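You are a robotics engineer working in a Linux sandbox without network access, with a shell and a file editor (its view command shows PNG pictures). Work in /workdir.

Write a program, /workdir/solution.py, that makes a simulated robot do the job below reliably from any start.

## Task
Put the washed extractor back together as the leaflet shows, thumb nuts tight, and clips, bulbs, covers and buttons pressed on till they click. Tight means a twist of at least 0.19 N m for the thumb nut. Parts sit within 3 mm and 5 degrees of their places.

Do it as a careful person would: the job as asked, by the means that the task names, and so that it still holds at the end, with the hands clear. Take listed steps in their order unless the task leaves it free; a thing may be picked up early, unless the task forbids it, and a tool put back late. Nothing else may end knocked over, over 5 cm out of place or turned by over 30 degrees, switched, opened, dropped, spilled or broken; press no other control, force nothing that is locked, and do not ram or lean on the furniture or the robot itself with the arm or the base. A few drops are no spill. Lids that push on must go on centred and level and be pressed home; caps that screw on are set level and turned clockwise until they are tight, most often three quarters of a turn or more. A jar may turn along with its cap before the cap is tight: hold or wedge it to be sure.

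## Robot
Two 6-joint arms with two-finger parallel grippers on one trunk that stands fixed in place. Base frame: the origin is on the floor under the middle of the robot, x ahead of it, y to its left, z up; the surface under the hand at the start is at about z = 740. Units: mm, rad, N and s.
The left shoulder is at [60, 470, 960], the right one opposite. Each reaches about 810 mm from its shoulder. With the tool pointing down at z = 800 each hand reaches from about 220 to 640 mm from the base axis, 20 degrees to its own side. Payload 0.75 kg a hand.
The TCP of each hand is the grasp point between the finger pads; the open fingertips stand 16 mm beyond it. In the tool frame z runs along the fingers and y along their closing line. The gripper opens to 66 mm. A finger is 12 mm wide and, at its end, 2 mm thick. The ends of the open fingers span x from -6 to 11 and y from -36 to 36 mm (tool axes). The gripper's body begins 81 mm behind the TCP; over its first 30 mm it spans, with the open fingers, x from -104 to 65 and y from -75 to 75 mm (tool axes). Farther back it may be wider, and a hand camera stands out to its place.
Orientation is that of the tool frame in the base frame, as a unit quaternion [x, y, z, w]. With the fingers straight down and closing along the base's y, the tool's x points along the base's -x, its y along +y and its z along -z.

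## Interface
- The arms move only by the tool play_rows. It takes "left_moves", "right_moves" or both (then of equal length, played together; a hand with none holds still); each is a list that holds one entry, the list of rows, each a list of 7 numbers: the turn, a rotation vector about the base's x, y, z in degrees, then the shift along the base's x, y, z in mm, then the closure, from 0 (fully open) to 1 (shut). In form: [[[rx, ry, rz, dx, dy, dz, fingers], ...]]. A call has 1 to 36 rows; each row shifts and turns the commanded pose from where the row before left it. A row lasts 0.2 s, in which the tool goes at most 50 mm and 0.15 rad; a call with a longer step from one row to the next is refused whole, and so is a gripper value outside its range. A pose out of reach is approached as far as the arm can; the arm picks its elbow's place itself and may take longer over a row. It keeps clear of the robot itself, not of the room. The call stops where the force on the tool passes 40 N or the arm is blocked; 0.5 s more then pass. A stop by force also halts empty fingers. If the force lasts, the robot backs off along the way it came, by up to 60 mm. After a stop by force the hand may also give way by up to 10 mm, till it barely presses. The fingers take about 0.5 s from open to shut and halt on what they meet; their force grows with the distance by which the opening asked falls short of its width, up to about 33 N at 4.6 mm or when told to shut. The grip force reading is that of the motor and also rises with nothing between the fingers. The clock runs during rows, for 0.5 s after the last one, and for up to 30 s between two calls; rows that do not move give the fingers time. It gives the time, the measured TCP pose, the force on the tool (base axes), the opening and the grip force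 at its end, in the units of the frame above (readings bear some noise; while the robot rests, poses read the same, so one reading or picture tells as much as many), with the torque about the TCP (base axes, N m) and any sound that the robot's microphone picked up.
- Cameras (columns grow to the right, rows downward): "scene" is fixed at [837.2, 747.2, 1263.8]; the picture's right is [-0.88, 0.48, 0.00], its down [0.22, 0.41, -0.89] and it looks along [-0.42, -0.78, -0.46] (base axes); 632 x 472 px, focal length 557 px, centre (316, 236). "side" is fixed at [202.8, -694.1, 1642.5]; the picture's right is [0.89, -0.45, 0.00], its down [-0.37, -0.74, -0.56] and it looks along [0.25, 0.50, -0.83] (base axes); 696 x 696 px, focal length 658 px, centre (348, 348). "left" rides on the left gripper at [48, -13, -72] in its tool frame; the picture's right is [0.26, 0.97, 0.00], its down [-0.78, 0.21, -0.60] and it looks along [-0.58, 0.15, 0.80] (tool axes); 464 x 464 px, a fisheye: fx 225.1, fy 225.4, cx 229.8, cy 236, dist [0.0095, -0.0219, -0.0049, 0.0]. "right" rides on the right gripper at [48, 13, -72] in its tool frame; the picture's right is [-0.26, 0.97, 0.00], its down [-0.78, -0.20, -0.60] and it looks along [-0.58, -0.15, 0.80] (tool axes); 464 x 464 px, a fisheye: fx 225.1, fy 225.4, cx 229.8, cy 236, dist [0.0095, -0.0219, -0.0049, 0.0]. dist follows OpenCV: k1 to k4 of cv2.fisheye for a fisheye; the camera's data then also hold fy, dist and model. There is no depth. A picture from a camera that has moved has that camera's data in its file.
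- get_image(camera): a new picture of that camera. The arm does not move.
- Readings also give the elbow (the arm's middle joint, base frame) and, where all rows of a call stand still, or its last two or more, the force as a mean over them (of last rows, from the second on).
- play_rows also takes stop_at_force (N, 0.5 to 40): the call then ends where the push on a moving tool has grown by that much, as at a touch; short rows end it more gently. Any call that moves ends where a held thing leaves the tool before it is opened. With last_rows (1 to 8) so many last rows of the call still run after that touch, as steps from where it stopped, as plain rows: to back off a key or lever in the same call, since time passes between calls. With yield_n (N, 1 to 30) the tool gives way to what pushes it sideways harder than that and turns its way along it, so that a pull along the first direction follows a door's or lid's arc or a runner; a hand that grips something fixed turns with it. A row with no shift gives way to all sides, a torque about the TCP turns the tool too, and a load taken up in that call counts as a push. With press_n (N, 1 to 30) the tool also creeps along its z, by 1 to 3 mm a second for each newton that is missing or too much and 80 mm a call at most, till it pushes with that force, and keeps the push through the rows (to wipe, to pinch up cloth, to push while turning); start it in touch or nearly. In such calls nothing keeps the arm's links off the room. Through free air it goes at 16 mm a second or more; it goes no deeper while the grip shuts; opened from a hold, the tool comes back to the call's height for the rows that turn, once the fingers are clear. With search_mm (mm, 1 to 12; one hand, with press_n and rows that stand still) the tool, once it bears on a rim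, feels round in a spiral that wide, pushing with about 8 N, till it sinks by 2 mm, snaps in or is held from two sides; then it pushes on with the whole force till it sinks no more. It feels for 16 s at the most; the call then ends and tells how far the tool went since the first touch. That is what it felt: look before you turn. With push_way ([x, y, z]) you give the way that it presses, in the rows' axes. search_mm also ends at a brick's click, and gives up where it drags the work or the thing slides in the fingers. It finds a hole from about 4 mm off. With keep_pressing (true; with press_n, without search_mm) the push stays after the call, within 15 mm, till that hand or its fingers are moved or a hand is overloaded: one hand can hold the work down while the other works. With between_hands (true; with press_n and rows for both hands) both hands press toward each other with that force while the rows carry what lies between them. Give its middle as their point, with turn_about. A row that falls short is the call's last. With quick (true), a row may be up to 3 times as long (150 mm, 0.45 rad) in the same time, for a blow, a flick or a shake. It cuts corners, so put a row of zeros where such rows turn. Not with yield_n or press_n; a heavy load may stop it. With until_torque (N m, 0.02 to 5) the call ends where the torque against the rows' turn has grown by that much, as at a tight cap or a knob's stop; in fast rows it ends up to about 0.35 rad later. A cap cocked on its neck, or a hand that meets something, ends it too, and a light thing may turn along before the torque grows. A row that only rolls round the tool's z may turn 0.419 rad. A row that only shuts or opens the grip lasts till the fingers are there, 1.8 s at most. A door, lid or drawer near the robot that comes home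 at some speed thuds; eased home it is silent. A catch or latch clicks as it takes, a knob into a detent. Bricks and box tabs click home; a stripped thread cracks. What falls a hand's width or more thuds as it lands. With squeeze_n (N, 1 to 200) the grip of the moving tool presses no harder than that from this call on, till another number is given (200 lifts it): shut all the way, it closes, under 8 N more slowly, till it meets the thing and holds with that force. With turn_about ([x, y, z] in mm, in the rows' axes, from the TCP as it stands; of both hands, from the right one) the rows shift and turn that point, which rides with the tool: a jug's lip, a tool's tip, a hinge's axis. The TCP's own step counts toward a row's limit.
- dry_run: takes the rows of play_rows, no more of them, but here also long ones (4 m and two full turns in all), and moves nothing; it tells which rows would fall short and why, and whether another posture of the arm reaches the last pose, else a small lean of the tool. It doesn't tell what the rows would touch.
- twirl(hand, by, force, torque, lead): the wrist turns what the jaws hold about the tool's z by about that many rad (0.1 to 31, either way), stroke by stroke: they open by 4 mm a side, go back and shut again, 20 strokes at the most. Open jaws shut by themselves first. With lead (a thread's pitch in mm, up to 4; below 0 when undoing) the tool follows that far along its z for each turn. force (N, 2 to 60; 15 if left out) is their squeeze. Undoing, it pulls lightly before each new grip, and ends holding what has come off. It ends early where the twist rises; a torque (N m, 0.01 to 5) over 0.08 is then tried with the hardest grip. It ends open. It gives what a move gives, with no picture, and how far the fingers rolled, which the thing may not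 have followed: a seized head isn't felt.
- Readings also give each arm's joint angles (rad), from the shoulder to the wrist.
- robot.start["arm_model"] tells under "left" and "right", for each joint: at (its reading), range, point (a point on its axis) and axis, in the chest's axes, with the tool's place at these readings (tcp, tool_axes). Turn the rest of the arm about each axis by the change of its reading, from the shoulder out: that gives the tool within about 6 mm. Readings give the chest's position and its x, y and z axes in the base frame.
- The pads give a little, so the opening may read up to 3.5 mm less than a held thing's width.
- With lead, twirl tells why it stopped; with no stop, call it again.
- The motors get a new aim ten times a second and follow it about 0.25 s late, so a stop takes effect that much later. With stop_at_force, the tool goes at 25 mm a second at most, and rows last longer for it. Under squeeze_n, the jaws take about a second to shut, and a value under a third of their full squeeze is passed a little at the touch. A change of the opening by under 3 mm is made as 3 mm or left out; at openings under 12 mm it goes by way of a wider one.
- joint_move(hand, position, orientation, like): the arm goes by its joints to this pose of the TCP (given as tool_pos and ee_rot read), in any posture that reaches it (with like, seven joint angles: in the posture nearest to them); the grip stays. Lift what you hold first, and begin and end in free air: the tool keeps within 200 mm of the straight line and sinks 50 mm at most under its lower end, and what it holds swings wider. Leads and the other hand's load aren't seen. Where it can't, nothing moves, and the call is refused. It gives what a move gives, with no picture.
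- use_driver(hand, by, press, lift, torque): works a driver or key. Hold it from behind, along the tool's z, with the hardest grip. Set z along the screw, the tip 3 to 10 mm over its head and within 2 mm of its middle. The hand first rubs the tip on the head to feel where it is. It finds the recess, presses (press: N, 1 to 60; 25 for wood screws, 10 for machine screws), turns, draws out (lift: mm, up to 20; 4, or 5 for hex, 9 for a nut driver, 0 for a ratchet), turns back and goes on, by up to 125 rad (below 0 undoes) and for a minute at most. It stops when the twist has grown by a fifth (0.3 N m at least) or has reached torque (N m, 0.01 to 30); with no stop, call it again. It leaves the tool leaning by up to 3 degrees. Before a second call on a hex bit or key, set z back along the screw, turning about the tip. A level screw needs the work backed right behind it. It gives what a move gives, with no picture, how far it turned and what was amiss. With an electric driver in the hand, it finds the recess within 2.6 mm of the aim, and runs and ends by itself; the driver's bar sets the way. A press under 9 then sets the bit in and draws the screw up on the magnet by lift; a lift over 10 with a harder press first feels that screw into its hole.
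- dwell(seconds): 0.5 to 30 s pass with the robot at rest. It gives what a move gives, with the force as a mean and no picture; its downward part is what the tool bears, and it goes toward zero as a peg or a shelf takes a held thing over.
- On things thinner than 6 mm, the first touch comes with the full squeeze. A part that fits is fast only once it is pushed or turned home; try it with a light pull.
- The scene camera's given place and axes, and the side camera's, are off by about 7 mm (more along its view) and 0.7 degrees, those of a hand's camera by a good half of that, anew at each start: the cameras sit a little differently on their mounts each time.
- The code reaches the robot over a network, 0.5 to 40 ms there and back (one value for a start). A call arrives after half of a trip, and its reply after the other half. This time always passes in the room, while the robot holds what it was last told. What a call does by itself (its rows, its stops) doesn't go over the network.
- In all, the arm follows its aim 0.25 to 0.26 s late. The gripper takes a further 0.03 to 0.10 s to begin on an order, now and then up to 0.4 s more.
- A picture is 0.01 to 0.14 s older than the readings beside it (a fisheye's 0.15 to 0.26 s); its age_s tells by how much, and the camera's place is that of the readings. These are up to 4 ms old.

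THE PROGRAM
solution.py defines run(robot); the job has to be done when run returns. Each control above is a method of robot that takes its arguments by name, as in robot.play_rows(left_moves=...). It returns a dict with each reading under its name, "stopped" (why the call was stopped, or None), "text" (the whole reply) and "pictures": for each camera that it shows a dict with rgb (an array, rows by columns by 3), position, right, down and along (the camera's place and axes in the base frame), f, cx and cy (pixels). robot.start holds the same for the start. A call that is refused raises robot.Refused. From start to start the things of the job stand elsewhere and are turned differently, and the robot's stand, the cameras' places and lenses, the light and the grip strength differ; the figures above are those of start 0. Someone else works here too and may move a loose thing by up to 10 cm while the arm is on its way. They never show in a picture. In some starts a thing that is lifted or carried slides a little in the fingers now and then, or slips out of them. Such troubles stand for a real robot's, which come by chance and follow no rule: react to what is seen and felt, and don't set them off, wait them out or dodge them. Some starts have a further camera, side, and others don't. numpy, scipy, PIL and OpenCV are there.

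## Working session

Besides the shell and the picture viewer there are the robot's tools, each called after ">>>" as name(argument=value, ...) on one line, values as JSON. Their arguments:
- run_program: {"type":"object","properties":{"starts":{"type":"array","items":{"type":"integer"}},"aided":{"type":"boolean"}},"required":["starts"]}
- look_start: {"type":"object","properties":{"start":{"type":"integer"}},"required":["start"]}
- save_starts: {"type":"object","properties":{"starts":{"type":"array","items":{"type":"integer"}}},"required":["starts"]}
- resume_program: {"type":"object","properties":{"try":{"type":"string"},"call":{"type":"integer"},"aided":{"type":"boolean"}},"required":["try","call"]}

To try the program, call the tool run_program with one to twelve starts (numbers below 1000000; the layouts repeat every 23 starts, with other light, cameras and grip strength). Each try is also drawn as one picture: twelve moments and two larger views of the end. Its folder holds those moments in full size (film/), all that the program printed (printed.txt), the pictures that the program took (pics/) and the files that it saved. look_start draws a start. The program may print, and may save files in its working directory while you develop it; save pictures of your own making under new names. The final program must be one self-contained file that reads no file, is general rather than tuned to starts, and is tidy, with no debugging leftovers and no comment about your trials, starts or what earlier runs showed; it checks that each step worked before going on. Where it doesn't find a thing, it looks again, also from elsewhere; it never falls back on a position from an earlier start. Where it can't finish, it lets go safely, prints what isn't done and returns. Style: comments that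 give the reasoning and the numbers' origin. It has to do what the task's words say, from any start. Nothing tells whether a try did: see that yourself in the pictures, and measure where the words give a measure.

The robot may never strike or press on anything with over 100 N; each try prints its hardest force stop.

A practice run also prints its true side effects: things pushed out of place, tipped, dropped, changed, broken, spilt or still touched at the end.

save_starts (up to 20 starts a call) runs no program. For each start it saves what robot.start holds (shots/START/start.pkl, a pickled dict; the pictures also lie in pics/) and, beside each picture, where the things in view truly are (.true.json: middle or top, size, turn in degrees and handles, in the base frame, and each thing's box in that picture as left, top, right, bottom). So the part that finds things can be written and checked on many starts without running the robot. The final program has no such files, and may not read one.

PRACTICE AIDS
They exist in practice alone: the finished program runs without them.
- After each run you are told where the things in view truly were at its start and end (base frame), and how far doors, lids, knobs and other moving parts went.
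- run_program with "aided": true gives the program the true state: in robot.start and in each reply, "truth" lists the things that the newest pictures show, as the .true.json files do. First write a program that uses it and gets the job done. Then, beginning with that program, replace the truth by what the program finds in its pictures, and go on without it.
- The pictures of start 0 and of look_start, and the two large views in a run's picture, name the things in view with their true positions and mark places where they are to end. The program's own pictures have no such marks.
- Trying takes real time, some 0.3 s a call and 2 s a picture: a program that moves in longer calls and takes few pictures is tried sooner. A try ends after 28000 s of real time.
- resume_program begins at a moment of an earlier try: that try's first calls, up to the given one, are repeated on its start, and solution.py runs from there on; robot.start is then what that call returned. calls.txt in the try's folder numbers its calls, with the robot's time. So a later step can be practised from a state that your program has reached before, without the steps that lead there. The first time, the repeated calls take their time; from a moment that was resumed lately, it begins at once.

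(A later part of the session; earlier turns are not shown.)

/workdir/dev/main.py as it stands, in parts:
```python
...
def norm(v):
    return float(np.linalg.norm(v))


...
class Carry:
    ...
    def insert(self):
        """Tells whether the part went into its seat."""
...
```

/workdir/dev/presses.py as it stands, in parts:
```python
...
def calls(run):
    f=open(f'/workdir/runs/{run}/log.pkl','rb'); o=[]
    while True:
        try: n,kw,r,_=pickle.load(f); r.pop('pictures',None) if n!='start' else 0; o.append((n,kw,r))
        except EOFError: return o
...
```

```bash
cd /workdir && awk '$1>=755 && $1<=926' runs/029_start186/notes.txt | grep -v " body \|free\|eased\|rose" | sed 's/ t[0-9]* / /' | cut -c1-170; python3 - <<'EOF'
import sys; sys.path.insert(0,'/workdir/dev')
from presses import *
L=calls('029_start186'); last=None
for i in range(755,930):
    t=L[i][2].get('truth')
    if t:
        c=[(x['centre'],x.get('tilt'),x.get('yaw')) for x in t if 'nut' in x['name'] and not (norm(np.array(x['centre'][:2])-[550,-53])<4 or norm(np.array(x['centre'][:2])-[485,-52])<4)]
        if c and c!=last: print(i,c); last=c
EOF
grep -n "^NUT" -B1 -A3 src/35_parts.py
```

```text
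757 l rest  off=[-1.9 -1.3 -1.0 -0.5 -0.2 -0.1] lean=[0.1 -0.2 0.0]
762 r MOVE thumb nut at=[351.1 17.9 740.0] tilts=[-35.0 -35.0] cost=166.16 to=seat
766 r find thumb nut merit=1.00 moved=[-1.0 -0.6 -0.5 0.1 0.0 0.0]
769 r find thumb nut merit=0.98 moved=[0.2 -0.1 0.9 0.0 -0.0 -0.0]
773 r grip  off=[1.4 -0.2 -0.7 -0.2 0.1 -0.5] missed=1.00 width=23.40 want=24.60
774    > stopped in row 3 (right hand): the held thing left the tool
774 - SETBACK  why=the thumb nut slipped out
779 - search  found=[]
786 - fallen thumb nut worth=1.32 merit=0.93 at=[344.3 -1.3 751.7] lean=89.99
786 r MOVE thumb nut at=[348.8 4.7 751.7] tilts=[0.0 0.0] cost=347.93 to=[377.5 -100.2 752.4]
789 r find thumb nut merit=0.90 moved=[-0.3 -0.2 -0.1 0.0 0.0 0.0]
792 r find thumb nut merit=0.89 moved=[-0.9 -0.4 -0.1 -0.1 0.0 0.0]
794 r grip  off=[0.2 -0.2 1.7 0.2 -0.1 -0.2] missed=1.33 width=23.40 want=24.80
798 r sight thumb nut held=0.85 slid=[1.0 -0.1 -0.7 -0.0 -0.2 0.2] w=23.40
801 r rest  off=[-1.1 1.2 -0.3 0.1 -0.6 0.1] lean=[-0.0 0.2 -0.2]
804 r MOVE thumb nut at=[378.7 -99.0 752.4] tilts=[0.0 0.0] cost=348.54 to=[377.5 -100.2 752.4]
807 r find thumb nut merit=0.62 moved=[0.5 -4.0 18.6 -179.1 -4.6 -0.0]
807 - SETBACK  why=the thumb nut has moved
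807 r MOVE thumb nut at=[360.2 -94.6 751.9] tilts=[0.0 0.0] cost=352.76 to=[377.5 -100.2 752.4]
810 r find thumb nut merit=0.60 moved=[0.4 0.2 0.0 -0.5 -0.0 -0.0]
813 r find thumb nut merit=0.63 moved=[0.6 -0.2 -0.7 -0.1 -0.1 -0.0]
817 r grip  off=[0.6 -0.9 -1.4 -0.7 -0.4 0.2] missed=0.97 width=23.80 want=24.80
821 r sight thumb nut held=0.52 slid=[0.4 -0.2 0.2 -0.0 0.6 -0.1] w=23.80
824 r rest  off=[-0.8 1.0 1.6 -0.2 0.1 0.1] lean=[-0.0 -0.6 0.1]
828 r MOVE thumb nut at=[378.3 -99.1 752.4] tilts=[0.0 0.0] cost=348.54 to=[377.5 -100.2 752.4]
831 r find thumb nut merit=0.10 moved=[0.0 16.5 19.5 171.2 0.7 -0.0]
831 - SETBACK  why=the thumb nut isn't where it was
834 - search  found=[]
840 - fallen thumb nut worth=1.40 merit=0.93 at=[366.7 -123.2 751.6] lean=90.09
840 r MOVE thumb nut at=[359.2 -123.1 751.6] tilts=[0.0 0.0] cost=358.33 to=[377.5 -150.2 752.4]
843 r find thumb nut merit=0.59 moved=[0.4 -0.5 18.5 138.9 114.1 -0.0]
843 - SETBACK  why=the thumb nut has moved
843 r MOVE thumb nut at=[377.6 -123.9 751.2] tilts=[0.0 0.0] cost=359.91 to=[377.5 -100.2 752.4]
846 r find thumb nut merit=0.63 moved=[-0.3 0.4 -0.1 0.2 1.1 0.0]
849 r find thumb nut merit=0.61 moved=[0.6 -0.0 -0.3 -0.1 -0.8 -0.0]
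851 r grip  off=[-0.7 -0.5 0.2 -0.0 -0.3 0.5] missed=0.47 width=23.40 want=24.80
855 r sight thumb nut held=0.51 slid=[-0.1 -0.2 0.1 0.0 0.5 0.4] w=23.40
858 r rest  off=[-0.2 -0.4 1.9 -0.1 0.3 0.1] lean=[0.0 -0.5 -0.4]
861 r MOVE thumb nut at=[377.7 -100.5 752.4] tilts=[0.0 0.0] cost=357.64 to=[377.5 -100.2 752.4]
864 r find thumb nut merit=0.62 moved=[0.5 1.1 1.2 -1.1 -0.0 0.0]
867 r find thumb nut merit=0.59 moved=[0.6 -0.3 -0.9 1.2 -0.0 -0.0]
870 r grip  off=[-0.7 0.4 0.2 -0.2 -0.4 0.1] missed=0.30 width=23.80 want=24.80
874 r sight thumb nut held=0.53 slid=[-0.2 -0.1 0.2 0.0 0.5 0.1] w=23.80
877 r rest  off=[-0.2 0.6 1.6 -0.1 0.3 -0.2] lean=[-0.0 -0.5 -0.1]
880 r MOVE thumb nut at=[377.7 -99.5 752.4] tilts=[0.0 0.0] cost=357.65 to=[377.5 -100.2 752.4]
883 r find thumb nut merit=0.16 moved=[-0.1 11.4 0.6 -2.3 -0.0 -0.0]
883 - SETBACK  why=the thumb nut isn't where it was
886 - search thumb nut found=[('thumb nut', [369.0, -119.0, 740.0], 0.41)]
892 - fallen thumb nut worth=0.81 merit=0.15 at=[288.3 -26.3 747.6] lean=0.01
898 - fallen thumb nut worth=1.33 merit=0.96 at=[364.5 -118.1 751.7] lean=90.08
898 r MOVE thumb nut at=[357.0 -118.1 751.7] tilts=[15.0 15.0] cost=411.45 to=[377.5 -150.2 752.4]
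901 r find thumb nut merit=0.69 moved=[0.3 -0.3 19.0 -155.9 89.3 -0.0]
901 - SETBACK  why=the thumb nut has moved
901 r MOVE thumb nut at=[376.0 -118.4 751.4] tilts=[-42.0 48.0] cost=371.15 to=[490.0 -310.0 744.0]
904 r find thumb nut merit=0.42 moved=[-1.0 -1.1 0.2 0.3 -0.5 -0.0]
907 r find thumb nut merit=0.48 moved=[0.2 -0.3 -0.1 -0.0 0.0 0.0]
910 r grip  off=[-0.9 0.1 1.0 0.0 0.3 -0.3] missed=1.57 width=23.20 want=24.80
914 r sight thumb nut held=0.46 slid=[1.2 -0.3 0.1 -0.0 -0.3 0.0] w=23.20
917 r rest  off=[1.9 -0.5 0.8 0.4 -0.9 -0.3] lean=[0.0 0.2 -0.0]
920 r MOVE thumb nut at=[490.7 -310.1 744.0] tilts=[-35.0 -35.0] cost=155.74 to=seat
923 r find thumb nut merit=0.95 moved=[1.0 -1.1 -0.4 -0.0 -0.0 0.0]
926 r find thumb nut merit=0.91 moved=[0.1 0.1 -0.6 -0.0 -0.0 0.0]
755 [([355.0, 15.0, 756.0], 1, 10.0)]
756 [([353.0, 16.0, 748.0], 1, 10.0)]
758 [([352.0, 18.0, 748.0], 1, 10.0)]
759 [([354.0, 16.0, 750.0], 1, 10.0)]
760 [([353.0, 16.0, 750.0], 0, 10.0)]
761 [([353.0, 16.0, 747.0], 0, 10.0)]
773 [([352.0, 17.0, 748.0], 0, 11.0)]
774 [([346.0, -3.0, 753.0], 90, -38.0)]
794 [([346.0, -3.0, 752.0], 90, -38.0)]
795 [([345.0, -7.0, 774.0], 89, -37.0)]
796 [([373.0, -101.0, 789.0], 91, -92.0)]
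797 [([373.0, -102.0, 789.0], 91, -92.0)]
799 [([372.0, -102.0, 757.0], 90, -92.0)]
800 [([372.0, -102.0, 752.0], 90, -92.0)]
801 [([374.0, -100.0, 752.0], 90, -91.0)]
803 [([374.0, -98.0, 753.0], 90, -91.0)]
817 [([374.0, -96.0, 752.0], 90, -91.0)]
818 [([373.0, -97.0, 774.0], 90, -91.0)]
819 [([364.0, -99.0, 786.0], 90, 89.0)]
822 [([367.0, -103.0, 761.0], 90, 89.0)]
823 [([370.0, -99.0, 753.0], 90, 89.0)]
824 [([368.0, -100.0, 752.0], 90, 89.0)]
825 [([368.0, -101.0, 752.0], 90, 89.0)]
826 [([369.0, -100.0, 752.0], 90, 89.0)]
827 [([369.0, -93.0, 752.0], 90, 89.0)]
828 [([369.0, -120.0, 753.0], 90, -91.0)]
829 [([369.0, -125.0, 753.0], 90, -91.0)]
851 [([369.0, -126.0, 752.0], 90, -91.0)]
852 [([367.0, -127.0, 775.0], 90, -91.0)]
853 [([367.0, -101.0, 788.0], 90, -91.0)]
856 [([368.0, -101.0, 761.0], 90, -91.0)]
857 [([368.0, -102.0, 752.0], 90, -91.0)]
860 [([368.0, -103.0, 753.0], 90, -91.0)]
870 [([369.0, -102.0, 753.0], 90, -91.0)]
871 [([367.0, -104.0, 774.0], 90, -91.0)]
872 [([367.0, -102.0, 787.0], 90, -90.0)]
873 [([367.0, -102.0, 786.0], 90, -90.0)]
875 [([369.0, -100.0, 762.0], 90, -91.0)]
876 [([369.0, -100.0, 754.0], 90, -91.0)]
877 [([368.0, -101.0, 752.0], 90, -91.0)]
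878 [([367.0, -102.0, 753.0], 90, -91.0)]
879 [([367.0, -95.0, 752.0], 90, -91.0)]
880 [([367.0, -117.0, 753.0], 90, -91.0)]
881 [([367.0, -120.0, 753.0], 90, -91.0)]
910 [([366.0, -119.0, 753.0], 90, -90.0)]
911 [([366.0, -119.0, 777.0], 90, -91.0)]
912 [([493.0, -316.0, 788.0], 180, 164.0)]
915 [([492.0, -314.0, 762.0], 179, 163.0)]
916 [([492.0, -313.0, 753.0], 179, 163.0)]
917 [([493.0, -313.0, 753.0], 179, 163.0)]
918 [([492.0, -313.0, 753.0], 179, 164.0)]
919 [([492.0, -312.0, 751.0], 180, 164.0)]
90-           [(hole(Box(27.4, 14.1, 0, 0, corner=2.5).rim(31.8)), LIGHT)], rectangle(0, 0, 30, 27, 14), (150, 100, 50), YELLOWISH, 0.6, np.pi)
91:NUT = Kind("thumb nut", [Cylinder(12.4, 3.5, 15), Cylinder(7.5, 0, 3.5)], [(hole(circle(0, 0, 15, 3.15)), LIGHT), (circle(0, 0, 15, 12.4), None)], circle(0, 0, 15, 7.5), (134, 112, 54), YELLOWISH, 0.6)
92-CLIP = Kind("clip", [Cylinder(14.5, 0, 2.5), Cylinder(7.8, 2.5, 19)], [], circle(0, 0, 19, 4), (97, 98, 105), DARK, 0.6)
93-BULB = Kind("bulb", [Cylinder(8.1, 9.4, 24.3), Cylinder(6.7, 24.3, 26.6), Cylinder(5.2, 26.6, 28.8)], [(circle(0, 0, 28.8, 5), None)],
94-            np.vstack([circle(0, 0, z, 3) for z in (15, 21)]), (122, 112, 66), YELLOWISH, 0.4, plain=[Cylinder(6.1, 0, 9.4)])
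```

```bash
cd /workdir && cat src/77_fallen.py; sed -n 1,106p src/35_parts.py
```

```text
# ----------------------------------------------------------------------------------------------
# Parts that have fallen: they may lie on the body or in it, on their side, or lean on something
# ----------------------------------------------------------------------------------------------

# Where a part looks as `resemblance` asks, and what of it hides that.
PATCHES = {GREASE: ([Box(35.5, 50.5, 3, 5)], GREASE.solids[1:]), GUARD: (GUARD.solids[:1] + GUARD.solids[2:], GUARD.solids[1:2]), BULB: (BULB.toned, BULB.plain)}
RIPPLED = {GUARD: (GUARD, GREASE, CHARCOAL, IMPELLER), GREASE: (GUARD, GREASE, IMPELLER)}  # what looks like their bars or mesh


def resemblance(picture, kind):
    """For each pixel, from -1 to 1: whether it looks like the part. A grey part is told by its
    mesh or its bars, which a closing and an opening wipe out, while they leave plain edges alone."""
    colour = (np.exp(picture.logs) - 15).clip(1) / picture.cast
    dark = (2.5 * (2.1 - colour.mean(2) / picture.black)).clip(-1, 1)
    if kind in RIPPLED:
        size, least = (7, 0.09) if kind is GREASE else (13, 0.17)
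        light, (disc, wider) = np.log(picture.raw.mean(2, dtype=np.float32) + 15), (cv2.getStructuringElement(cv2.MORPH_ELLIPSE, (n, n)) for n in (size, size + 4))
        ripple = cv2.morphologyEx(light, cv2.MORPH_CLOSE, disc) - cv2.morphologyEx(light, cv2.MORPH_OPEN, disc)
        ripple = cv2.morphologyEx(cv2.blur(ripple, (3, 3)), cv2.MORPH_OPEN, wider)
        return np.minimum(3 * np.log(ripple / least + 1e-6), 1 if kind is GUARD else -dark).clip(-1, 1)
    if kind is CHARCOAL:
        return cv2.morphologyEx(dark, cv2.MORPH_CLOSE, np.ones((5, 5)))  # its mesh has light threads
    off = np.linalg.norm(300 * colour / colour.sum(2, keepdims=True) - kind.colour, axis=2) / (7 + 0.2 * norm(kind.colour - 100))
    return np.minimum(dark, 4 - off).clip(-1) if kind.tone is DARK else (2 * (1.7 - off)).clip(-1, 1)


def lookalikes(scene, kind):
    """The known things that could be taken for the part."""
    marks = [Cylinder(14, -1, 1, *place) for colour, place in DISCS.items() if BUTTONS[colour].tone is kind.tone]
    marks += [Cylinder(18, 0, 9, *place) for place in SOCKETS if kind.tone is DARK or kind is GUARD]
    stands = [(STAND, pose(p=spot)) for spot in scene.ground.stands if kind.tone is DARK]
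    return [(marks, scene.body), *stands] + [(other.solids, T) for other, T in scene.parts() if other.tone is kind.tone or other in RIPPLED.get(kind, ())]


class Relief:
    """How high all that is known reaches, over each spot of the table."""
    STEP, CORNER, CEILING = 2.0, np.array([180, -800]), TABLE + 300

    def __init__(self, scene):
        grid, obstacles = level_grid(self.CORNER, (900, 800), self.CEILING, self.STEP), scene.obstacles()
        P = grid.reshape(-1, 3)
        top = np.full(len(P), TABLE)
        for T in scene.ground.trays:
            top[TRAY.beside(apply(inverse(T), P)) < 0] += TRAY_FLOOR
        for (solids, hollows, back), low, high in zip(obstacles.things, obstacles.low, obstacles.high):
            near = np.flatnonzero(((P > low - 1) & (P < high + 1))[:, :2].all(1))
            own = apply(back, P[near])
            fall = np.min([np.where(np.less(*ends), ends[0], np.inf) for ends in (passage(s, own, 0 * own - back[:3, 2]) for s in solids)], 0)
            for hollow in hollows:
                fall = np.where(hollow.beside(own) < 0, np.maximum(fall, own[:, 2] - hollow.low), fall)
            top[near] = np.maximum(top[near], self.CEILING - fall)
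        self.top = top.reshape(grid.shape[:2])

    def at(self, P):
        column, row = np.moveaxis(np.round((P[..., :2] - self.CORNER) / self.STEP).astype(int), -1, 0)
        return self.top[row.clip(0, self.top.shape[0] - 1), column.clip(0, self.top.shape[1] - 1)]

    def met_by(self, eye, rays):
        """Where rays from the eye come down."""
        P = eye + rays * (TABLE - eye[2]) / rays[:, 2:]
        for z in np.arange(TABLE + 1, TABLE + 110, 1.5):
            higher = eye + rays * (z - eye[2]) / rays[:, 2:]
            under = self.at(higher) > z
            P[under] = higher[under]
        return P


class Traces:
    """Every other pixel of a picture: where its ray comes down, and how it votes on whether it
    shows the part. What can't be told from the part has no vote."""

    def __init__(self, picture, kind, scene, relief):
        uv = np.stack(np.meshgrid(*(np.arange(0, n, 2) for n in picture.raw.shape[1::-1])), -1)
        self.eye, rays = picture.pose[:3, 3], picture.ray(uv) @ picture.pose[:3, :3].T
        counts = (picture.free[::2, ::2] > 0) & (rays[..., 2] < -0.45)
        self.ends = self.eye + 200 * rays
        self.ends[counts] = P = relief.met_by(self.eye, rays[counts])
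        on_table = (P[:, 0] > scene.ground.front - 25) & (relief.at(P) < TABLE + 100) & picture.unhidden(P + 3 * rays[counts], [(LEAFLET, scene.leaflet)])
        doubtful = np.zeros(counts.shape, np.uint8)
        doubtful[counts] = ~picture.unhidden(P + 30 * rays[counts], lookalikes(scene, kind))
        counts[counts] = on_table
        self.votes = counts * resemblance(picture, kind)[::2, ::2]
        self.votes[(cv2.dilate(doubtful, np.ones((5, 5))) > 0) & (self.votes > 0)] = 0
        self.areas = (2 / picture.focal[0] * np.linalg.norm(self.ends - self.eye, axis=2)) ** 2  # of each, square to its ray

    def blots(self, kind):
        """The middles of the patches that may be the part, the likeliest first."""
        size = 3 if kind.radius < 25 else 5
        count, labels = cv2.connectedComponents(cv2.morphologyEx((self.votes > 0.3).astype(np.uint8), cv2.MORPH_OPEN, np.ones((size, size))))
        shares = np.bincount(labels.ravel(), self.areas.ravel(), count) / (2.2 * kind.radius ** 2)
        likely = sorted((i for i in range(1, count) if 0.2 < shares[i] < 6), key=lambda i: abs(np.log(shares[i])))
        return [np.median(self.ends[labels == i], 0) for i in likely]

    def near(self, place, span):
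        """Some hundred rays that pass a place: their ends, the eye, and their votes by the area they stand for."""
        rays = self.ends - self.eye
        passing = np.linalg.norm(np.cross(place - self.eye, rays), axis=2) < span * np.linalg.norm(rays, axis=2)
        every = int(np.sqrt(passing.sum() / 700)) + 1
        chosen = (passing & (self.votes != 0))[::every, ::every]
        ends, votes = self.ends[::every, ::every][chosen], self.votes[::every, ::every][chosen]
        return ends, 0 * ends + self.eye, votes * every ** 2 * self.areas[passing].mean() if passing.any() else votes


def match_outline(kind, traces, relief, place, base):
    """The resting pose near a place, leaning from a base turn, that covers most of the votes for
    the part and fewest of those against it, and its worth. Found by breeding from the best of a
    crowd; each of the crowd is a shift and a turn, with the height counted from where it would rest."""
    random, span = np.random.default_rng(0), kind.radius
    ends, eyes, votes = (np.concatenate(x) for x in zip(*(some.near(place, 1.5 * span + 12) for some in traces)))
    patch, blank = PATCHES.get(kind, (kind.solids, []))
    points = (np.vstack([footprint(kind), kind.rims[kind.rims[:, 2] > 0, :3][::4]]) * [0.94, 0.94, 1] - kind.height / 2 * UP) @ base.T

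    def poses(crowd):
        R = (Rotation.from_rotvec(crowd[:, 3:] * [1, 1, 0]) * Rotation.from_rotvec(crowd[:, 3:] * UP)).as_matrix()
        middle, P = place * [1, 1, 0] + crowd[:, :3], points @ R.transpose(0, 2, 1)
        middle[:, 2] += (relief.at(P + middle[:, None]) - P[..., 2]).max(1)
        return R @ base, middle

    def scores(crowd):
        R, middle = poses(crowd)
        P, E = (((X - middle[:, None]) @ R + kind.height / 2 * UP).reshape(-1, 3) for X in (ends, eyes))
        covered = (hidden(patch, P, E) & ~hidden(blank, P, E)).reshape(len(crowd), -1)
        toppling = middle[:, 2] - poses(crowd * [1, 1, 1, 0, 0, 1])[1][:, 2]  # level, it would lie so much lower
        unlikely = 0.01 * toppling.clip(0) + 0.06 * np.hypot(*crowd[:, 3:5].T) + 0.003 * crowd[:, 2] ** 2
        return covered @ votes / (2.2 * span ** 2 * len(traces)) - unlikely

    spread = np.array([0.35 * span + 4, 0.35 * span + 4, 2, 0.3, 0.3, 0.6])
    crowd = random.normal(0, spread, (700, 6)) * [1, 1, 1, 1, 1, 4]
    worth = scores(crowd)
    for share in np.geomspace(0.6, 0.03, 22):
        kept = np.argsort(-worth)[:int(12 + 50 * share)]
        young = crowd[random.choice(kept, 120)] + share * random.normal(0, spread, (120, 6))
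        young = young[np.hypot(*young[:, 3:5].T) < 48 * DEG]
        crowd, worth = np.vstack([crowd[kept], young]), np.r_[worth[kept], scores(young)]
    best = crowd[[worth.argmax()]]
    level = best * [1, 1, 0, 0, 0, 1]
    if span * np.hypot(*best[0, 3:5]) < 3 and abs(poses(level)[1] - poses(best)[1]).max() < 4:  # too little to tell
        best = level
    (R,), (middle,) = poses(best)
    return pose(R, middle - kind.height / 2 * R[:, 2]), worth.max()


def fallen_part(kind, pictures, traces, scene, relief, place):
    """The part near a place, by its outline in all the pictures and its edges in the last two; or None."""
    for T in (scene.body @ seat.at(seat.rest) for seats in STEPS for seat in seats if seat.kind is kind):  # in a well, the outline tells little
        fits = (fit_resting(picture, kind, T, scene.things(), leeway=3) for picture in pictures[-2:])
        if norm(T[:2, 3] - place[:2]) < kind.radius and all(seen.merit > 0.7 and coincide(seen.pose, T) for seen in fits):
            return Sighting(kind, T, 1.0)
    bases = [np.eye(3)] + [rot_y(np.pi / 2)] * (kind in (BULB, NUT))
    T, worth = max((match_outline(kind, traces, relief, place, base) for base in bases), key=lambda found: found[1])
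    turns = (0, 180) if is_lying(T) else range(0, 180, 9) if kind is GUARD else (-5, 0, 5)
    seen = max((fit_resting(picture, kind, T, scene.things(), 4.5, turns, leeway=3) for picture in pictures[-2:]), key=lambda s: s.merit)
    note(None, pictures[-1], "fallen", (kind, seen.pose), worth=worth, merit=seen.merit, at=seen.middle, lean=lean_of(seen.pose) / DEG)
    return seen if worth > 0.25 and seen.merit > 0.45 else None


# ----------------------------------------------------------------------------------------------
# The loose parts. Sizes are measured in the hand cameras' pictures; a part's origin is the middle
# of its foot.
# ----------------------------------------------------------------------------------------------

TRAY_FLOOR = 4.0
# Tones: mixes of red, green and blue in which a part is lighter than what lies round it. Those
# that sum to zero are blind to shadows.
YELLOWISH, REDDISH, GREENISH, BLUISH, TEAL = (1, 0, -1), (1, -1, 0), (-0.5, 1, -0.5), (0, -1, 1), (-1, 0.5, 0.5)
DARK, LIGHT, GREYISH = (-0.33, -0.33, -0.33), (1, 0, 0), (1, -0.5, 0)


class Kind:
    """solids: its shape; marks: edges on its upper side; face: points where it has its colour
    (red, green and blue in shares of 300); contrast: its tone against the table or a tray, in
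    log units; period: the turn after which it looks the same, 0 if it is round."""

    def __init__(self, name, solids, marks, face, colour, tone, contrast, period=0.0, plain=()):
        self.name, self.solids, self.marks, self.face = name, [*solids, *plain], marks, face[:, :3]
        self.colour, self.tone, self.contrast, self.period = np.array(colour), tone, contrast, period
        self.toned, self.plain = solids, plain  # the plain solids have another colour
        self.rims = np.vstack([s.rim(z) for s in self.solids for z in (s.low, s.high)])
        self.height, self.radius = self.rims[:, 2].max(), np.hypot(*self.rims[:, :2].T).max()

    def edges(self, picture, things=(), toned=True):
        """For a Fit: the outline, in the part's tone or in any change of colour, and the marks."""
        def in_view(T):
            eye = apply(inverse(T), picture.pose[:3, 3])
            groups = [(outline(self.toned, self.plain, eye), self.tone if toned else None)]
            groups += [(outline(self.plain, self.toned, eye), None)] if self.plain else []
            groups += [(marks[marks[:, 2] < eye[2] - 15], tone) for marks, tone in self.marks]
            return [(E[picture.unhidden(apply(T, E[:, :3]), things)], tone) for E, tone in groups if len(E)]

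        return in_view

    def evidence(self, picture, edges, T, shifts):
        """For each shift of the part at T: how many of its edge samples show their contrast, and
        how many are in view."""
        shown = count = np.zeros(len(shifts))
        for samples, tone in edges(T):
            strength, free = picture.strengths(T, samples, shifts, tone, self.contrast)
            shown, count = shown + (free * strength).sum(1), count + free.sum(1)
        return shown, count

    def locate(self, picture, edges, guesses, shifts, fit, odds=None):
        """The best fit from the places where the edges show best; edge fitting alone would catch
        on a mesh or a tray's rim. `fit` refines a pose; `odds` tells how much support an unlikely
        one has to have beyond the others."""
        def score(T, shifts=np.zeros((1, 3))):
            shown, count = self.evidence(picture, edges, T, shifts)
            return shown - (0.35 + (odds(T) if odds else 0)) * count

        scores = [score(T, shifts) for T in guesses]
        fits = [fit(shifted(guesses[i], shifts[scores[i].argmax()])) for i in np.argsort([-s.max() for s in scores])[:3]]
        return max(fits, key=lambda f: score(f.pose)[0] + 0.5 * f.support * f.count)

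    def clearness(self, picture, edges, fit):
        """From 0 to 1: how well a fit's edges lie on those of the picture, and show their
        contrast. A mesh frays a third of them."""
        shown, count = self.evidence(picture, edges, fit.pose, np.zeros((1, 3)))
        frayed = any(tone is MESH for _, tone in self.marks)
        return float(min(1, fit.support * min(1, shown[0] / max(0.85 * count[0], 1)) * (1.45 if frayed else 1)))

    def likeness(self, picture, T, things=()):
        """From 0 to 1: how well the colour fits."""
        spots = apply(T, self.face)
        spots = spots[picture.sees(spots, things)]
        if len(spots) < 3:
            return 0.0
        colour = np.median(picture.sample(picture.raw, picture.pixels(spots)), 0) / picture.cast + 1e-3
        if norm(self.colour - 100) < 10 and (colour.mean() < 2.2 * picture.black) != (self.tone is DARK):
            return 0.0  # black parts are up to 1.7 times as light as the fingers, grey ones 2.8 times or more
        allowed = 7 + 0.2 * norm(self.colour - 100)
        return float(np.exp(-0.5 * (norm(300 * colour / colour.sum() - self.colour) / allowed) ** 2))


def button(name, colour, tone, contrast):
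    return Kind(name + " button", [Cylinder(10, 0, 18)], [(circle(0, 0, 18, 10), None)], circle(0, 0, 18, 4), colour, tone, contrast)


EARS = [(0, -65), (0, 65)]
SPOKES = np.vstack([line(rot_z(a) @ (20, side, 3), rot_z(a) @ (50, side, 3)) for a in np.arange(8) * 45 * DEG for side in (-1.3, 1.3)])
IMPELLER = Kind("impeller", [Cylinder(50, 0, 28)], [(np.vstack([circle(0, 0, 28, 41, 5), circle(0, 0, 18, 11), circle(0, 0, 18, 3.2)]), None)],
                circle(0, 0, 28, 45), (63, 93, 143), BLUISH, 0.3)
GUARD = Kind("guard", [Cylinder(57, 0, 3), Cylinder(10, 3, 20)] + [Cylinder(11, 0, 3, *e) for e in EARS],
             [(np.vstack([circle(0, 0, 20, 10)] + [circle(*e, 3, 3.4) for e in EARS]), None)], circle(0, 0, 20, 5), (101, 100, 99), REDDISH, 0.12, np.pi)
CHARCOAL = Kind("charcoal filter", [Box(34, 55, 0, 8), Box(4, 19.5, 8, 23)], [(rectangle(0, 0, 8, 29.3, 50.5), MESH)], rectangle(0, 0, 8, 22, 42), (97, 98, 105), DARK, 0.7, np.pi)
GREASE = Kind("grease filter", [Box(40, 55, 0, 5), Box(4, 22, 5, 22)], [(rectangle(0, 0, 5, 34.7, 49.9), MESH)], rectangle(0, 0, 5, 26, 42), (97, 99, 104), GREYISH, 0.15, np.pi)
CUP = Kind("grease cup", [Box(30.2, 17.1, 27, 30.5, corner=6.5), Box(28.3, 16.7, 0, 27, corner=6.5)],
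           [(hole(Box(27.4, 14.1, 0, 0, corner=2.5).rim(31.8)), LIGHT)], rectangle(0, 0, 30, 27, 14), (150, 100, 50), YELLOWISH, 0.6, np.pi)
NUT = Kind("thumb nut", [Cylinder(12.4, 3.5, 15), Cylinder(7.5, 0, 3.5)], [(hole(circle(0, 0, 15, 3.15)), LIGHT), (circle(0, 0, 15, 12.4), None)], circle(0, 0, 15, 7.5), (134, 112, 54), YELLOWISH, 0.6)
CLIP = Kind("clip", [Cylinder(14.5, 0, 2.5), Cylinder(7.8, 2.5, 19)], [], circle(0, 0, 19, 4), (97, 98, 105), DARK, 0.6)
BULB = Kind("bulb", [Cylinder(8.1, 9.4, 24.3), Cylinder(6.7, 24.3, 26.6), Cylinder(5.2, 26.6, 28.8)], [(circle(0, 0, 28.8, 5), None)],
            np.vstack([circle(0, 0, z, 3) for z in (15, 21)]), (122, 112, 66), YELLOWISH, 0.4, plain=[Cylinder(6.1, 0, 9.4)])
COVER = Kind("lamp cover", [Cylinder(21.5, 0, 35)], [(circle(0, 0, 35, 21.5), None)], circle(0, 0, 35, 12), (96, 100, 104), LIGHT, 0.25)
BUTTONS = {"red": button("red", (182, 61, 57), REDDISH, 0.7), "green": button("green", (82, 141, 77), GREENISH, 0.35),
           "yellow": button("yellow", (145, 123, 33), YELLOWISH, 0.9)}
PALE = (GUARD, GREASE, COVER, *BUTTONS.values())  # their tone doesn't tell them from the body
COUNTS = {IMPELLER: 1, GUARD: 1, CHARCOAL: 2, GREASE: 2, CUP: 1, NUT: 3, CLIP: 2, BULB: 2, COVER: 2, **{b: 1 for b in BUTTONS.values()}}


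def aligned(kind, T, like):
    """Of the poses in which the part looks as at T, the one turned most nearly like another."""
    D = T[:3, :3].T @ like[:3, :3]
    spin = np.arctan2(D[1, 0] - D[0, 1], D[0, 0] + D[1, 1])
    return T @ pose(rot_z(spin - wrap(spin, kind.period) if kind.period else spin))
```

```bash
cd /workdir && sed -n 123,200p src/35_parts.py; python3 - <<'EOF'
import cv2,numpy as np
ims=[]
for f in ['0792_find','0807_find','0831_find','0843_find','0901_find','0907_find','0926_find','0769_find']:
    im=cv2.imread(f'/workdir/runs/029_start186/o/{f}.jpg'); m=(im[...,2]>230)&(im[...,1]<50)&(im[...,0]<50); y,x=np.argwhere(m).mean(0).astype(int)
    c=cv2.copyMakeBorder(im,120,120,120,120,0)[y:y+240,x:x+240]; c=cv2.resize(c,(360,360)); cv2.putText(c,f[:4],(5,20),0,.7,(255,255,255),2); ims.append(c)
cv2.imwrite('/workdir/v/m1.png',np.vstack([np.hstack(ims[:4]),np.hstack(ims[4:])]))
EOF
```

```text
def lying(kind, middle, yaw, floor):
    """A round part on its side, its top toward yaw; its x points down."""
    R = rot_z(yaw) @ rot_y(np.pi / 2)
    return pose(R, np.array([*middle[:2], floor + kind.radius]) - R[:, 2] * kind.height / 2)


def floor_under(picture, middle, radius):
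    """The trays are teal; the table is grey."""
    ring = circle(middle[0], middle[1], TABLE, radius + 4)[:, :3]
    colour = picture.sample(picture.raw, picture.pixels(ring[picture.sees(ring)])) / picture.cast
    return TABLE + TRAY_FLOOR * (len(colour) > 0 and np.mean(colour[:, 1] > 1.11 * colour[:, 0]) > 0.4)


class PlanView:
    """A picture laid on a level plane a little over the table, in logs of its colours."""
    STEP = 2.5

    def __init__(self, picture, height, around, span, things):
        self.grid = level_grid(around[:2] - span, around[:2] + span, TABLE + height, self.STEP)
        uv = picture.pixels(self.grid)
        self.logs = np.log(picture.sample(picture.raw, uv) / picture.cast + 15)
        self.free = picture.sample(picture.free, uv).astype(np.float32)
        for solids, T in things:
            back = inverse(T)
            self.free.flat[hidden(solids, apply(back, self.grid.reshape(-1, 3)), apply(back, picture.pose[:3, 3]))] = 0

    def blobs(self, kind, mix):
        """Places and turns at which a band just inside the part's footprint is lighter in a mix
        of the colours than a band just outside."""
        skip = 2 if kind.radius > 40 else 1
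        tone, free = (self.logs @ np.array(mix, np.float32))[::skip, ::skip], self.free[::skip, ::skip].copy()
        best, turn = np.zeros_like(tone), np.zeros_like(tone)
        for yaw, bands in footprints(kind, skip * self.STEP):
            means = []
            for band in bands:
                total, share = (cv2.filter2D(a, -1, band, borderType=cv2.BORDER_CONSTANT) for a in (tone * free, free))
                means.append(np.where(share > 0.5, total / np.maximum(share, 0.5), np.nan))
            score = np.nan_to_num(means[0] - means[1]) / kind.contrast
            best, turn = np.maximum(best, score), np.where(score > best, yaw, turn)
        peaks = np.argwhere((best > 0.45) & (best == cv2.dilate(best, np.ones((9, 9)))))
        return [(self.grid[skip * i, skip * j], turn[i, j]) for i, j in sorted(peaks, key=lambda ij: -best[tuple(ij)])[:6]]


@functools.cache
def footprints(kind, step):
    half, out = step * np.ceil((kind.radius + 9) / step), []
    window = level_grid((-half, -half), (half + 1, half + 1), 0, step)
    for yaw in np.arange(0, kind.period + 1e-3, 10 * DEG)[:18]:
        off = np.min([s.beside(window.reshape(-1, 3) @ rot_z(yaw)) for s in kind.solids], 0).reshape(window.shape[:2])
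        out.append((yaw, [(band / band.sum()).astype(np.float32) for band in ((off < -1) & (off > -7), (off > 3) & (off < 9))]))
    return out


def spread_out(span, step, first, second):
    """Shifts on a round grid in the plane of two directions."""
    a, b = np.mgrid[-span:span + 0.01:step, -span:span + 0.01:step].reshape(2, -1, 1)
    return (a * first + b * second)[np.hypot(a, b)[:, 0] <= span]


def way_up(T):
    """The normal of the plane on which a part rests."""
    return UP if is_lying(T) else T[:3, 2]


def fit_resting(picture, kind, guess, things, span=0.0, turns=(0,), leeway=1.0):
    """Fit a part that rests on a level surface, whose height is known to a millimetre or two, or
    leans on something. It may lie so many mm from the guess, turned by about one of these degrees.
    Where the part is expected, its colour gets some leeway."""
    spins, middle = kind.period > 0 or is_lying(guess), apply(guess, (0, 0, kind.height / 2))
    edges = kind.edges(picture, things, kind is not GUARD and not (kind in PALE and middle[2] > TABLE + 30))
    rise, tip = (2.0, 3 * DEG) if way_up(guess)[2] < np.cos(2.5 * DEG) else (1.2, 0.3 * DEG)

    def fit(T):
        return Fit(picture, T, edges, (4, 3, 2) if span else (7, 4, 3, 2), T, [10, 10, rise, tip, tip, (20 if spins else 0.1) * DEG], doubt=0.3)

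    guesses = [turned(guess, from_rotvec(a * DEG * way_up(guess)), middle) for a in (turns if spins else (0,))]
    best = kind.locate(picture, edges, guesses, spread_out(span, 1.5, *np.eye(3)[:2]), fit) if span else fit(guess)
    in_view = picture.sees(apply(best.pose, kind.rims[:, :3]), things).mean()<stdin>:4: RuntimeWarning: Mean of empty slice.
numpy/_core/_methods.py:136: RuntimeWarning: invalid value encountered in divide
  ret = um.true_divide(
<stdin>:4: RuntimeWarning: invalid value encountered in cast
Traceback (most recent call last):
  File "<stdin>", line 5, in <module>
cv2.error: OpenCV(4.12.0) /io/opencv/modules/imgproc/src/resize.cpp:4208: error: (-215:Assertion failed) !ssize.empty() in function 'resize'
```

View /workdir/v/m1.png

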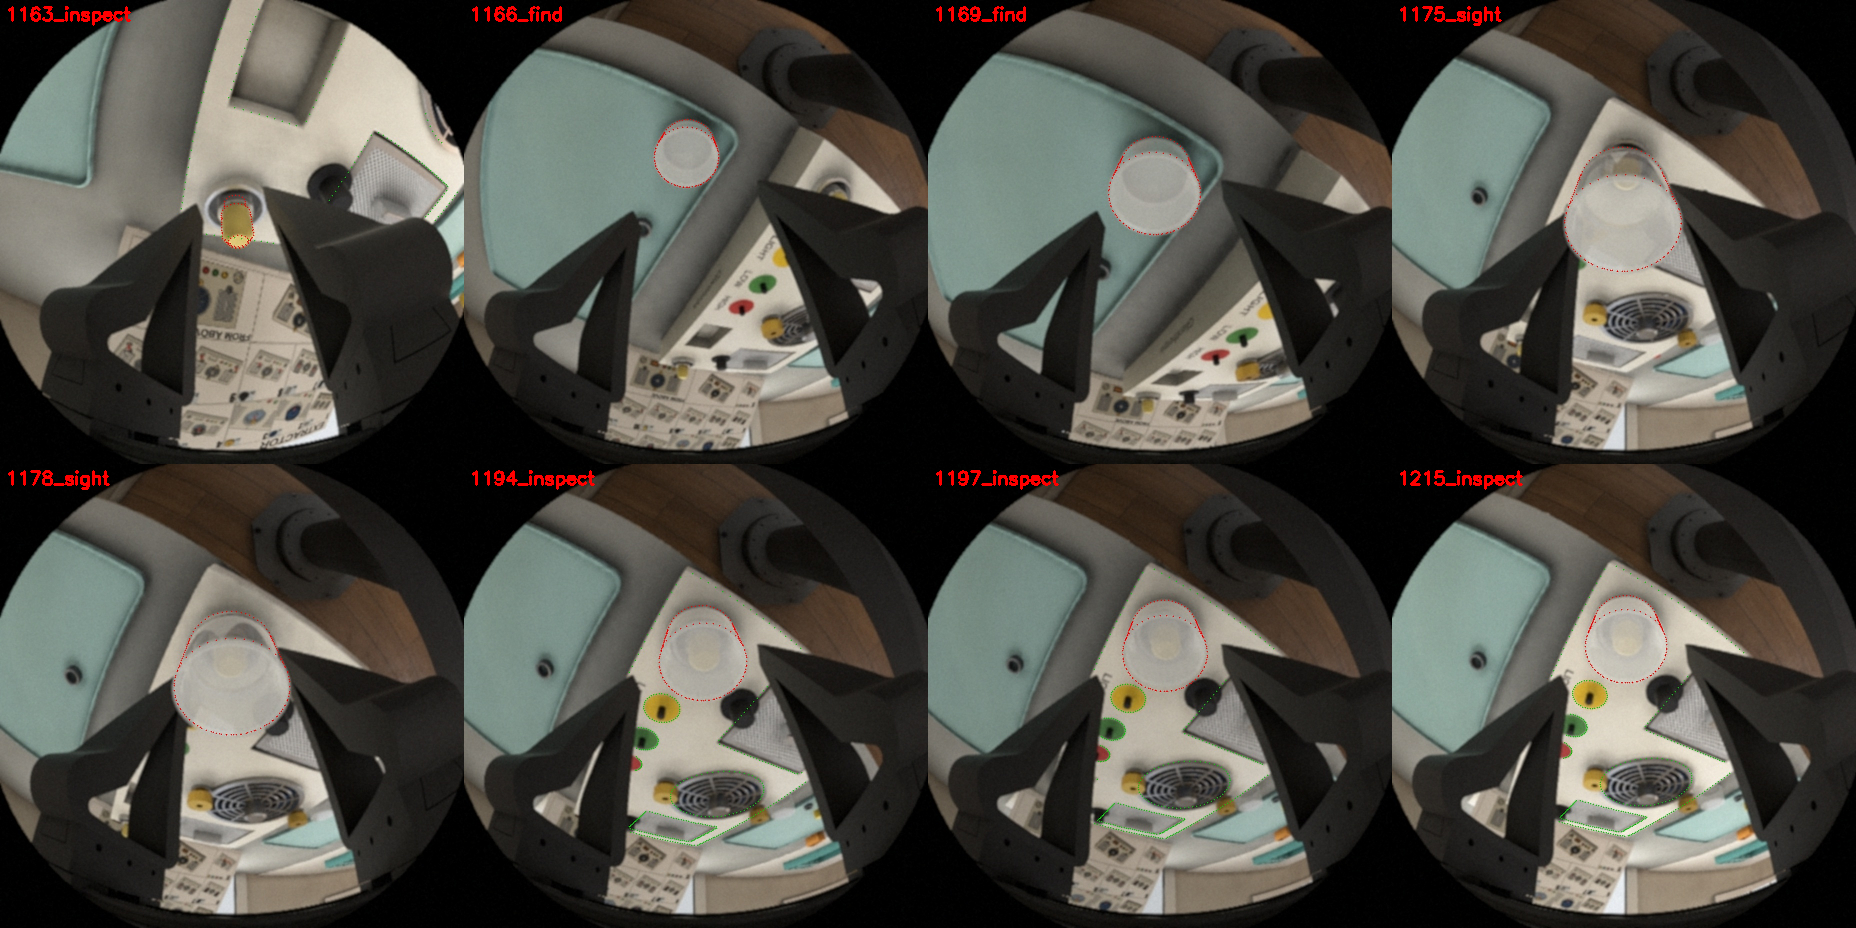

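```bash
cd /workdir && sed -n 62,210p src/70_plan.py; sed -n 58,77p src/72_planner.py; sed -n 108,142p src/72_planner.py
```

```text
    tool: np.ndarray
    width: float
    cost: float = 0.0
    askew: float = 0.0
    lift: float = 0.0
    opening: float = None


@functools.cache
def standing_grips(kind, lifts):
    """Every way to have a standing part in the hand, in its frame."""
    out = []
    for (heading, width), lift in itertools.product(GRIPS[kind][1].items(), lifts):
        ends = kind in (CHARCOAL, GREASE) and heading % 180 == 0  # a tab's ends give a poor hold on its turn
        for tilt in TILTS if kind is not BULB else {*TILTS, *STEEP}:
            out.append(Grip((tilt, heading % 180) if kind.period else tilt, raised(grasp(kind, heading, tilt), lift), width, 12 * ends + lift, lift=lift))
    return out


@functools.cache
def lying_grips(kind, picking):
    """Every way to have a lying part in the hand, in a level frame at its foot with x toward its
    top. Only a square hold by its sides serves to stand it up; any other can bring it nearer."""
    def grip(key, heading, tilt, along, width, askew):
        R = tool_axes((heading + askew) * DEG, tilt * DEG)
        return Grip(key, pose(R, (along, 0, 0) - R @ PAD), width, 1.5 * abs(askew) + 15 * (width > 2 * kind.radius), askew * DEG)

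    out, along = [], BULB_GRIP * kind.height / BULB.height
    for askew in (0, 15, -15, 30, -30, 45, -45) if picking else (0,):
        for heading, tilt in itertools.product((0, 180), TILTS):
            out.append(grip((tilt, heading), heading, tilt, along, 2 * kind.radius, askew))
            out += [grip((tilt, heading + 90), heading + 90, tilt, kind.height / 2, kind.height, askew)] if abs(askew) < 20 else []
        out += [grip(key, 180 * (key < 0), key - 90 * np.sign(key), along, 2 * kind.radius, askew) for key in STEEP if abs(askew) < 20]
    return out


class Obstacles:
    """Things for the hand to keep clear of: each its solids, the hollows in them and its pose."""

    def __init__(self, things):
        self.things = [(solids, hollows, inverse(T)) for solids, hollows, T in things]
        corners = [apply(T, bounds(tuple(solids))) for solids, _, T in things]
        self.low, self.high = np.array([c.min(0) for c in corners]), np.array([c.max(0) for c in corners])

    def room(self, P, wanted, cap=0.0):
        """How much more room than wanted the tightest of the points has, up to a cap; any value
        below zero if it has less."""
        wanted, columns = np.broadcast_to(wanted, len(P)), np.ascontiguousarray(P.T)
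        least = min(cap, 3 * (columns[2] - TABLE - wanted).min() + 2)
        low, high = self.low - wanted.max() - cap, self.high + wanted.max() + cap
        for i in np.flatnonzero(((low < columns.max(1)) & (high > columns.min(1))).all(1)):
            near = ((columns > low[i, :, None]) & (columns < high[i, :, None])).all(0)
            if least >= 0 and near.any():
                solids, hollows, back = self.things[i]
                inside = apply(back, P[near])
                d = distance(solids, inside)
                least = min(least, ((np.maximum(d, -distance(hollows, inside)) if hollows else d) - wanted[near]).min())
        return least


@functools.cache
def bounds(solids):
    """The corners of a box round some solids."""
    P = np.vstack([s.rim(z)[:, :3] for s in solids for z in (s.low, s.high)])
    return np.array(list(itertools.product(*zip(P.min(0), P.max(0)))))


def strain(arm, tools):
    """What each of a stack of tool poses costs by the arm's posture, also 25 mm higher, and by what
    went wrong near it; infinite if it can't be taken."""
    spare = np.minimum(arm.kin.spare(tools), arm.kin.spare(pose(p=25 * UP) @ tools))
    q, tilt = arm.kin.solve(tools).T / DEG, tilt_of(tools)
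    grazing = np.maximum(0, tilt - 27) + 2 * np.maximum(0, tilt - 40)  # the camera then sees the work nearly edge on
    roll = np.degrees(np.arcsin(abs(tools[..., 2, 1])))  # on a part that leans
    cramped = 0.1 * np.maximum(0, q[2] - 120) * np.maximum(0, abs(q[3]) - 60)  # a folded arm with its hand to the side nears the trunk
    cost = (abs(tilt) + roll + grazing + cramped + 0.6 * np.maximum(0, 40 - spare) + 6 * np.maximum(0, 10 - spare) + 0.04 * abs(q[5])
            + 0.05 * abs(q[3]) + 0.5 * np.maximum(0, 28 - q[4]))
    for failed in arm.failed:
        cost += 60 * (np.linalg.norm((tools - failed) * [64, 64, 64, 1], axis=(1, 2)) < 35)  # 35 mm or 22 degrees
    return np.where(spare < 0, np.inf, cost)


def tightness(obstacles, grip):
    """What a grip costs by what stands round it and over it, and the opening to come and go with."""
    width = grip.width / np.cos(grip.askew) + 14 * abs(np.tan(grip.askew))
    for play, share, cost in ((14, 1.0, 0), (8, 0.4, 60)):  # with a poorer margin where it has to be
        opening = min(FULL_OPENING, round(width + play))
        points, wanted = hand_cloud(opening)
        least = obstacles.room(apply(grip.tool, points), share * wanted, 8)
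        if least >= 0:
            least = obstacles.room(apply(raised(grip.tool, 30), points), share * wanted, least)
        if least >= 0:
            return cost + 3 * (8 - least), opening
    return np.inf, None


class Options:
    """An arm's grips on a part at one pose, by key. The costly check for room is made on demand."""

    def __init__(self, arm, kind, T, obstacles, picking=False, lifts=(0,), weight=1.0):
        self.obstacles, self.by_key, self.checked = obstacles, {}, {}
        if is_lying(T):
            grips, T = lying_grips(kind, picking), pose(rot_z(np.arctan2(T[1, 2], T[0, 2])), T[:3, 3])
        else:
            grips = standing_grips(kind, lifts)
        tools = T @ np.array([grip.tool for grip in grips])
        for grip, tool, cost in zip(grips, tools, strain(arm, tools)):
            if cost < np.inf:
                self.by_key.setdefault(grip.key, []).append(dataclasses.replace(grip, tool=tool, cost=weight * (grip.cost + cost)))
        self.rank()

    def rank(self):
        for some in self.by_key.values():
            some.sort(key=lambda grip: grip.cost)
        self.bound = {key: some[0].cost for key, some in self.by_key.items()}

    def best(self, key):
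        if key not in self.checked:
            best = None
            for grip in self.by_key[key]:
                if best and grip.cost >= best.cost:
                    break
                more, grip.opening = tightness(self.obstacles, grip)
                grip.cost += more
                best = cheapest([best, grip]) if grip.opening else best
            self.checked[key] = best
        return self.checked[key]

    def easiest(self):
        best = None
        for key in sorted(self.bound, key=self.bound.get):
            if not best or self.bound[key] < best.cost:
                best = cheapest([best, self.best(key)])
        return best


def cheapest(things):
    return min(filter(None, things), key=lambda thing: thing.cost, default=None)


def cost_of(thing):
    return thing.cost if thing else np.inf


def easiest(options):
    """The cost of the easiest of all arms' grips."""
    return cost_of(cheapest(own.easiest() for own in options.values()))


    def __init__(self, arm, pick, place, goal, seat=None):
        self.arm, self.pick, self.place, self.goal, self.seat = arm, pick, place, goal, seat
        self.cost = pick.cost + place.cost


def match(arm, picks, places, goal):
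    """The cheapest move with the same hold at both ends, or None."""
    best, bounds = None, {key: picks.bound[key] + places.bound[key] for key in picks.bound if key in places.bound}
    for key in sorted(bounds, key=bounds.get):
        if bounds[key] < cost_of(best) and picks.best(key) and places.best(key):
            best = cheapest([best, Move(arm, picks.best(key), places.best(key), goal)])
    return best


@functools.cache
def footprint(kind):
    """Points all over a standing part's foot, close enough that no stud fits between them."""
    P = spread_out(kind.radius, 5, *np.eye(3)[:2])
    return np.vstack([P[np.min([solid.beside(P) for solid in kind.solids], 0) < 0], kind.rims[::2, :3]])

    def resting_places(self, upright, avoid):
        """Poses in which the part can wait, the likeliest to serve first."""
        kind, scene, out = self.kind, self.scene, []
        givers, takers = ([arm for arm in self.arms if cost_of(options[arm].easiest()) < easiest(options) + 60] for options in (self.picks, self.places))
        if not takers or not givers:
            return
        spots, obstacles = scene.flat_spots(), scene.obstacles(self.part)
        if avoid or is_lying(self.part.pose):
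            spots = spots[(spots[:, 2] < TABLE + 10) & (distance(BODY, apply(inverse(scene.body), spots)) > 30)]
        for solids, T in avoid:
            spots = spots[distance(solids, apply(inverse(T), spots)) > kind.radius + 30]
        far = sum(np.min([np.maximum(np.hypot(*(spots - arm.kin.shoulder)[:, :2].T), 540) for arm in arms], 0) ** 3
                  for arms in ((givers, takers) if upright else (givers,)))
        far = far + 2e4 * np.hypot(*(spots - self.goal[:3, 3])[:, :2].T) + 3e6 * np.maximum(scene.ground.front + 50 - spots[:, 0], 0)
        turns = range(0, 180, 15) if kind.period else (0,) if upright else range(0, 360, 45)
        for spot in spots[np.argsort(far)[:2500]]:
            if any(norm(spot - taken) < (22 if upright and kind is not BULB else 45) for taken in out):
                continue
            for yaw in np.array(turns) * DEG + yaw_of(scene.body):
                T = pose(rot_z(yaw), spot) if upright else lying(kind, spot, yaw, spot[2])
                P = apply(T, footprint(kind))
                P[:, 2] = np.maximum(P[:, 2], spot[2] + 6)
                if scene.bears(kind, spot, yaw) and obstacles.room(P, 5.5) >= 0:
                    out.append(spot)
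                    yield T

    def onward(self, T, there, anywhere):
        """What the rest of the way costs from a resting place, given the grips there."""
        if is_lying(T):
            upright = pose(p=apply(T, (self.kind.radius, 0, self.kind.height / 2)))
            return cost_of(self.match(there, self.options_at(upright), upright)) + 2 * self.DETOUR
        anywhere = anywhere or easiest(there) < easiest(self.picks) - 40
        further = easiest(there) + easiest(self.places) + 3 * self.DETOUR if anywhere else np.inf
        return min(cost_of(self.match(there, self.places, self.goal)), further)
```

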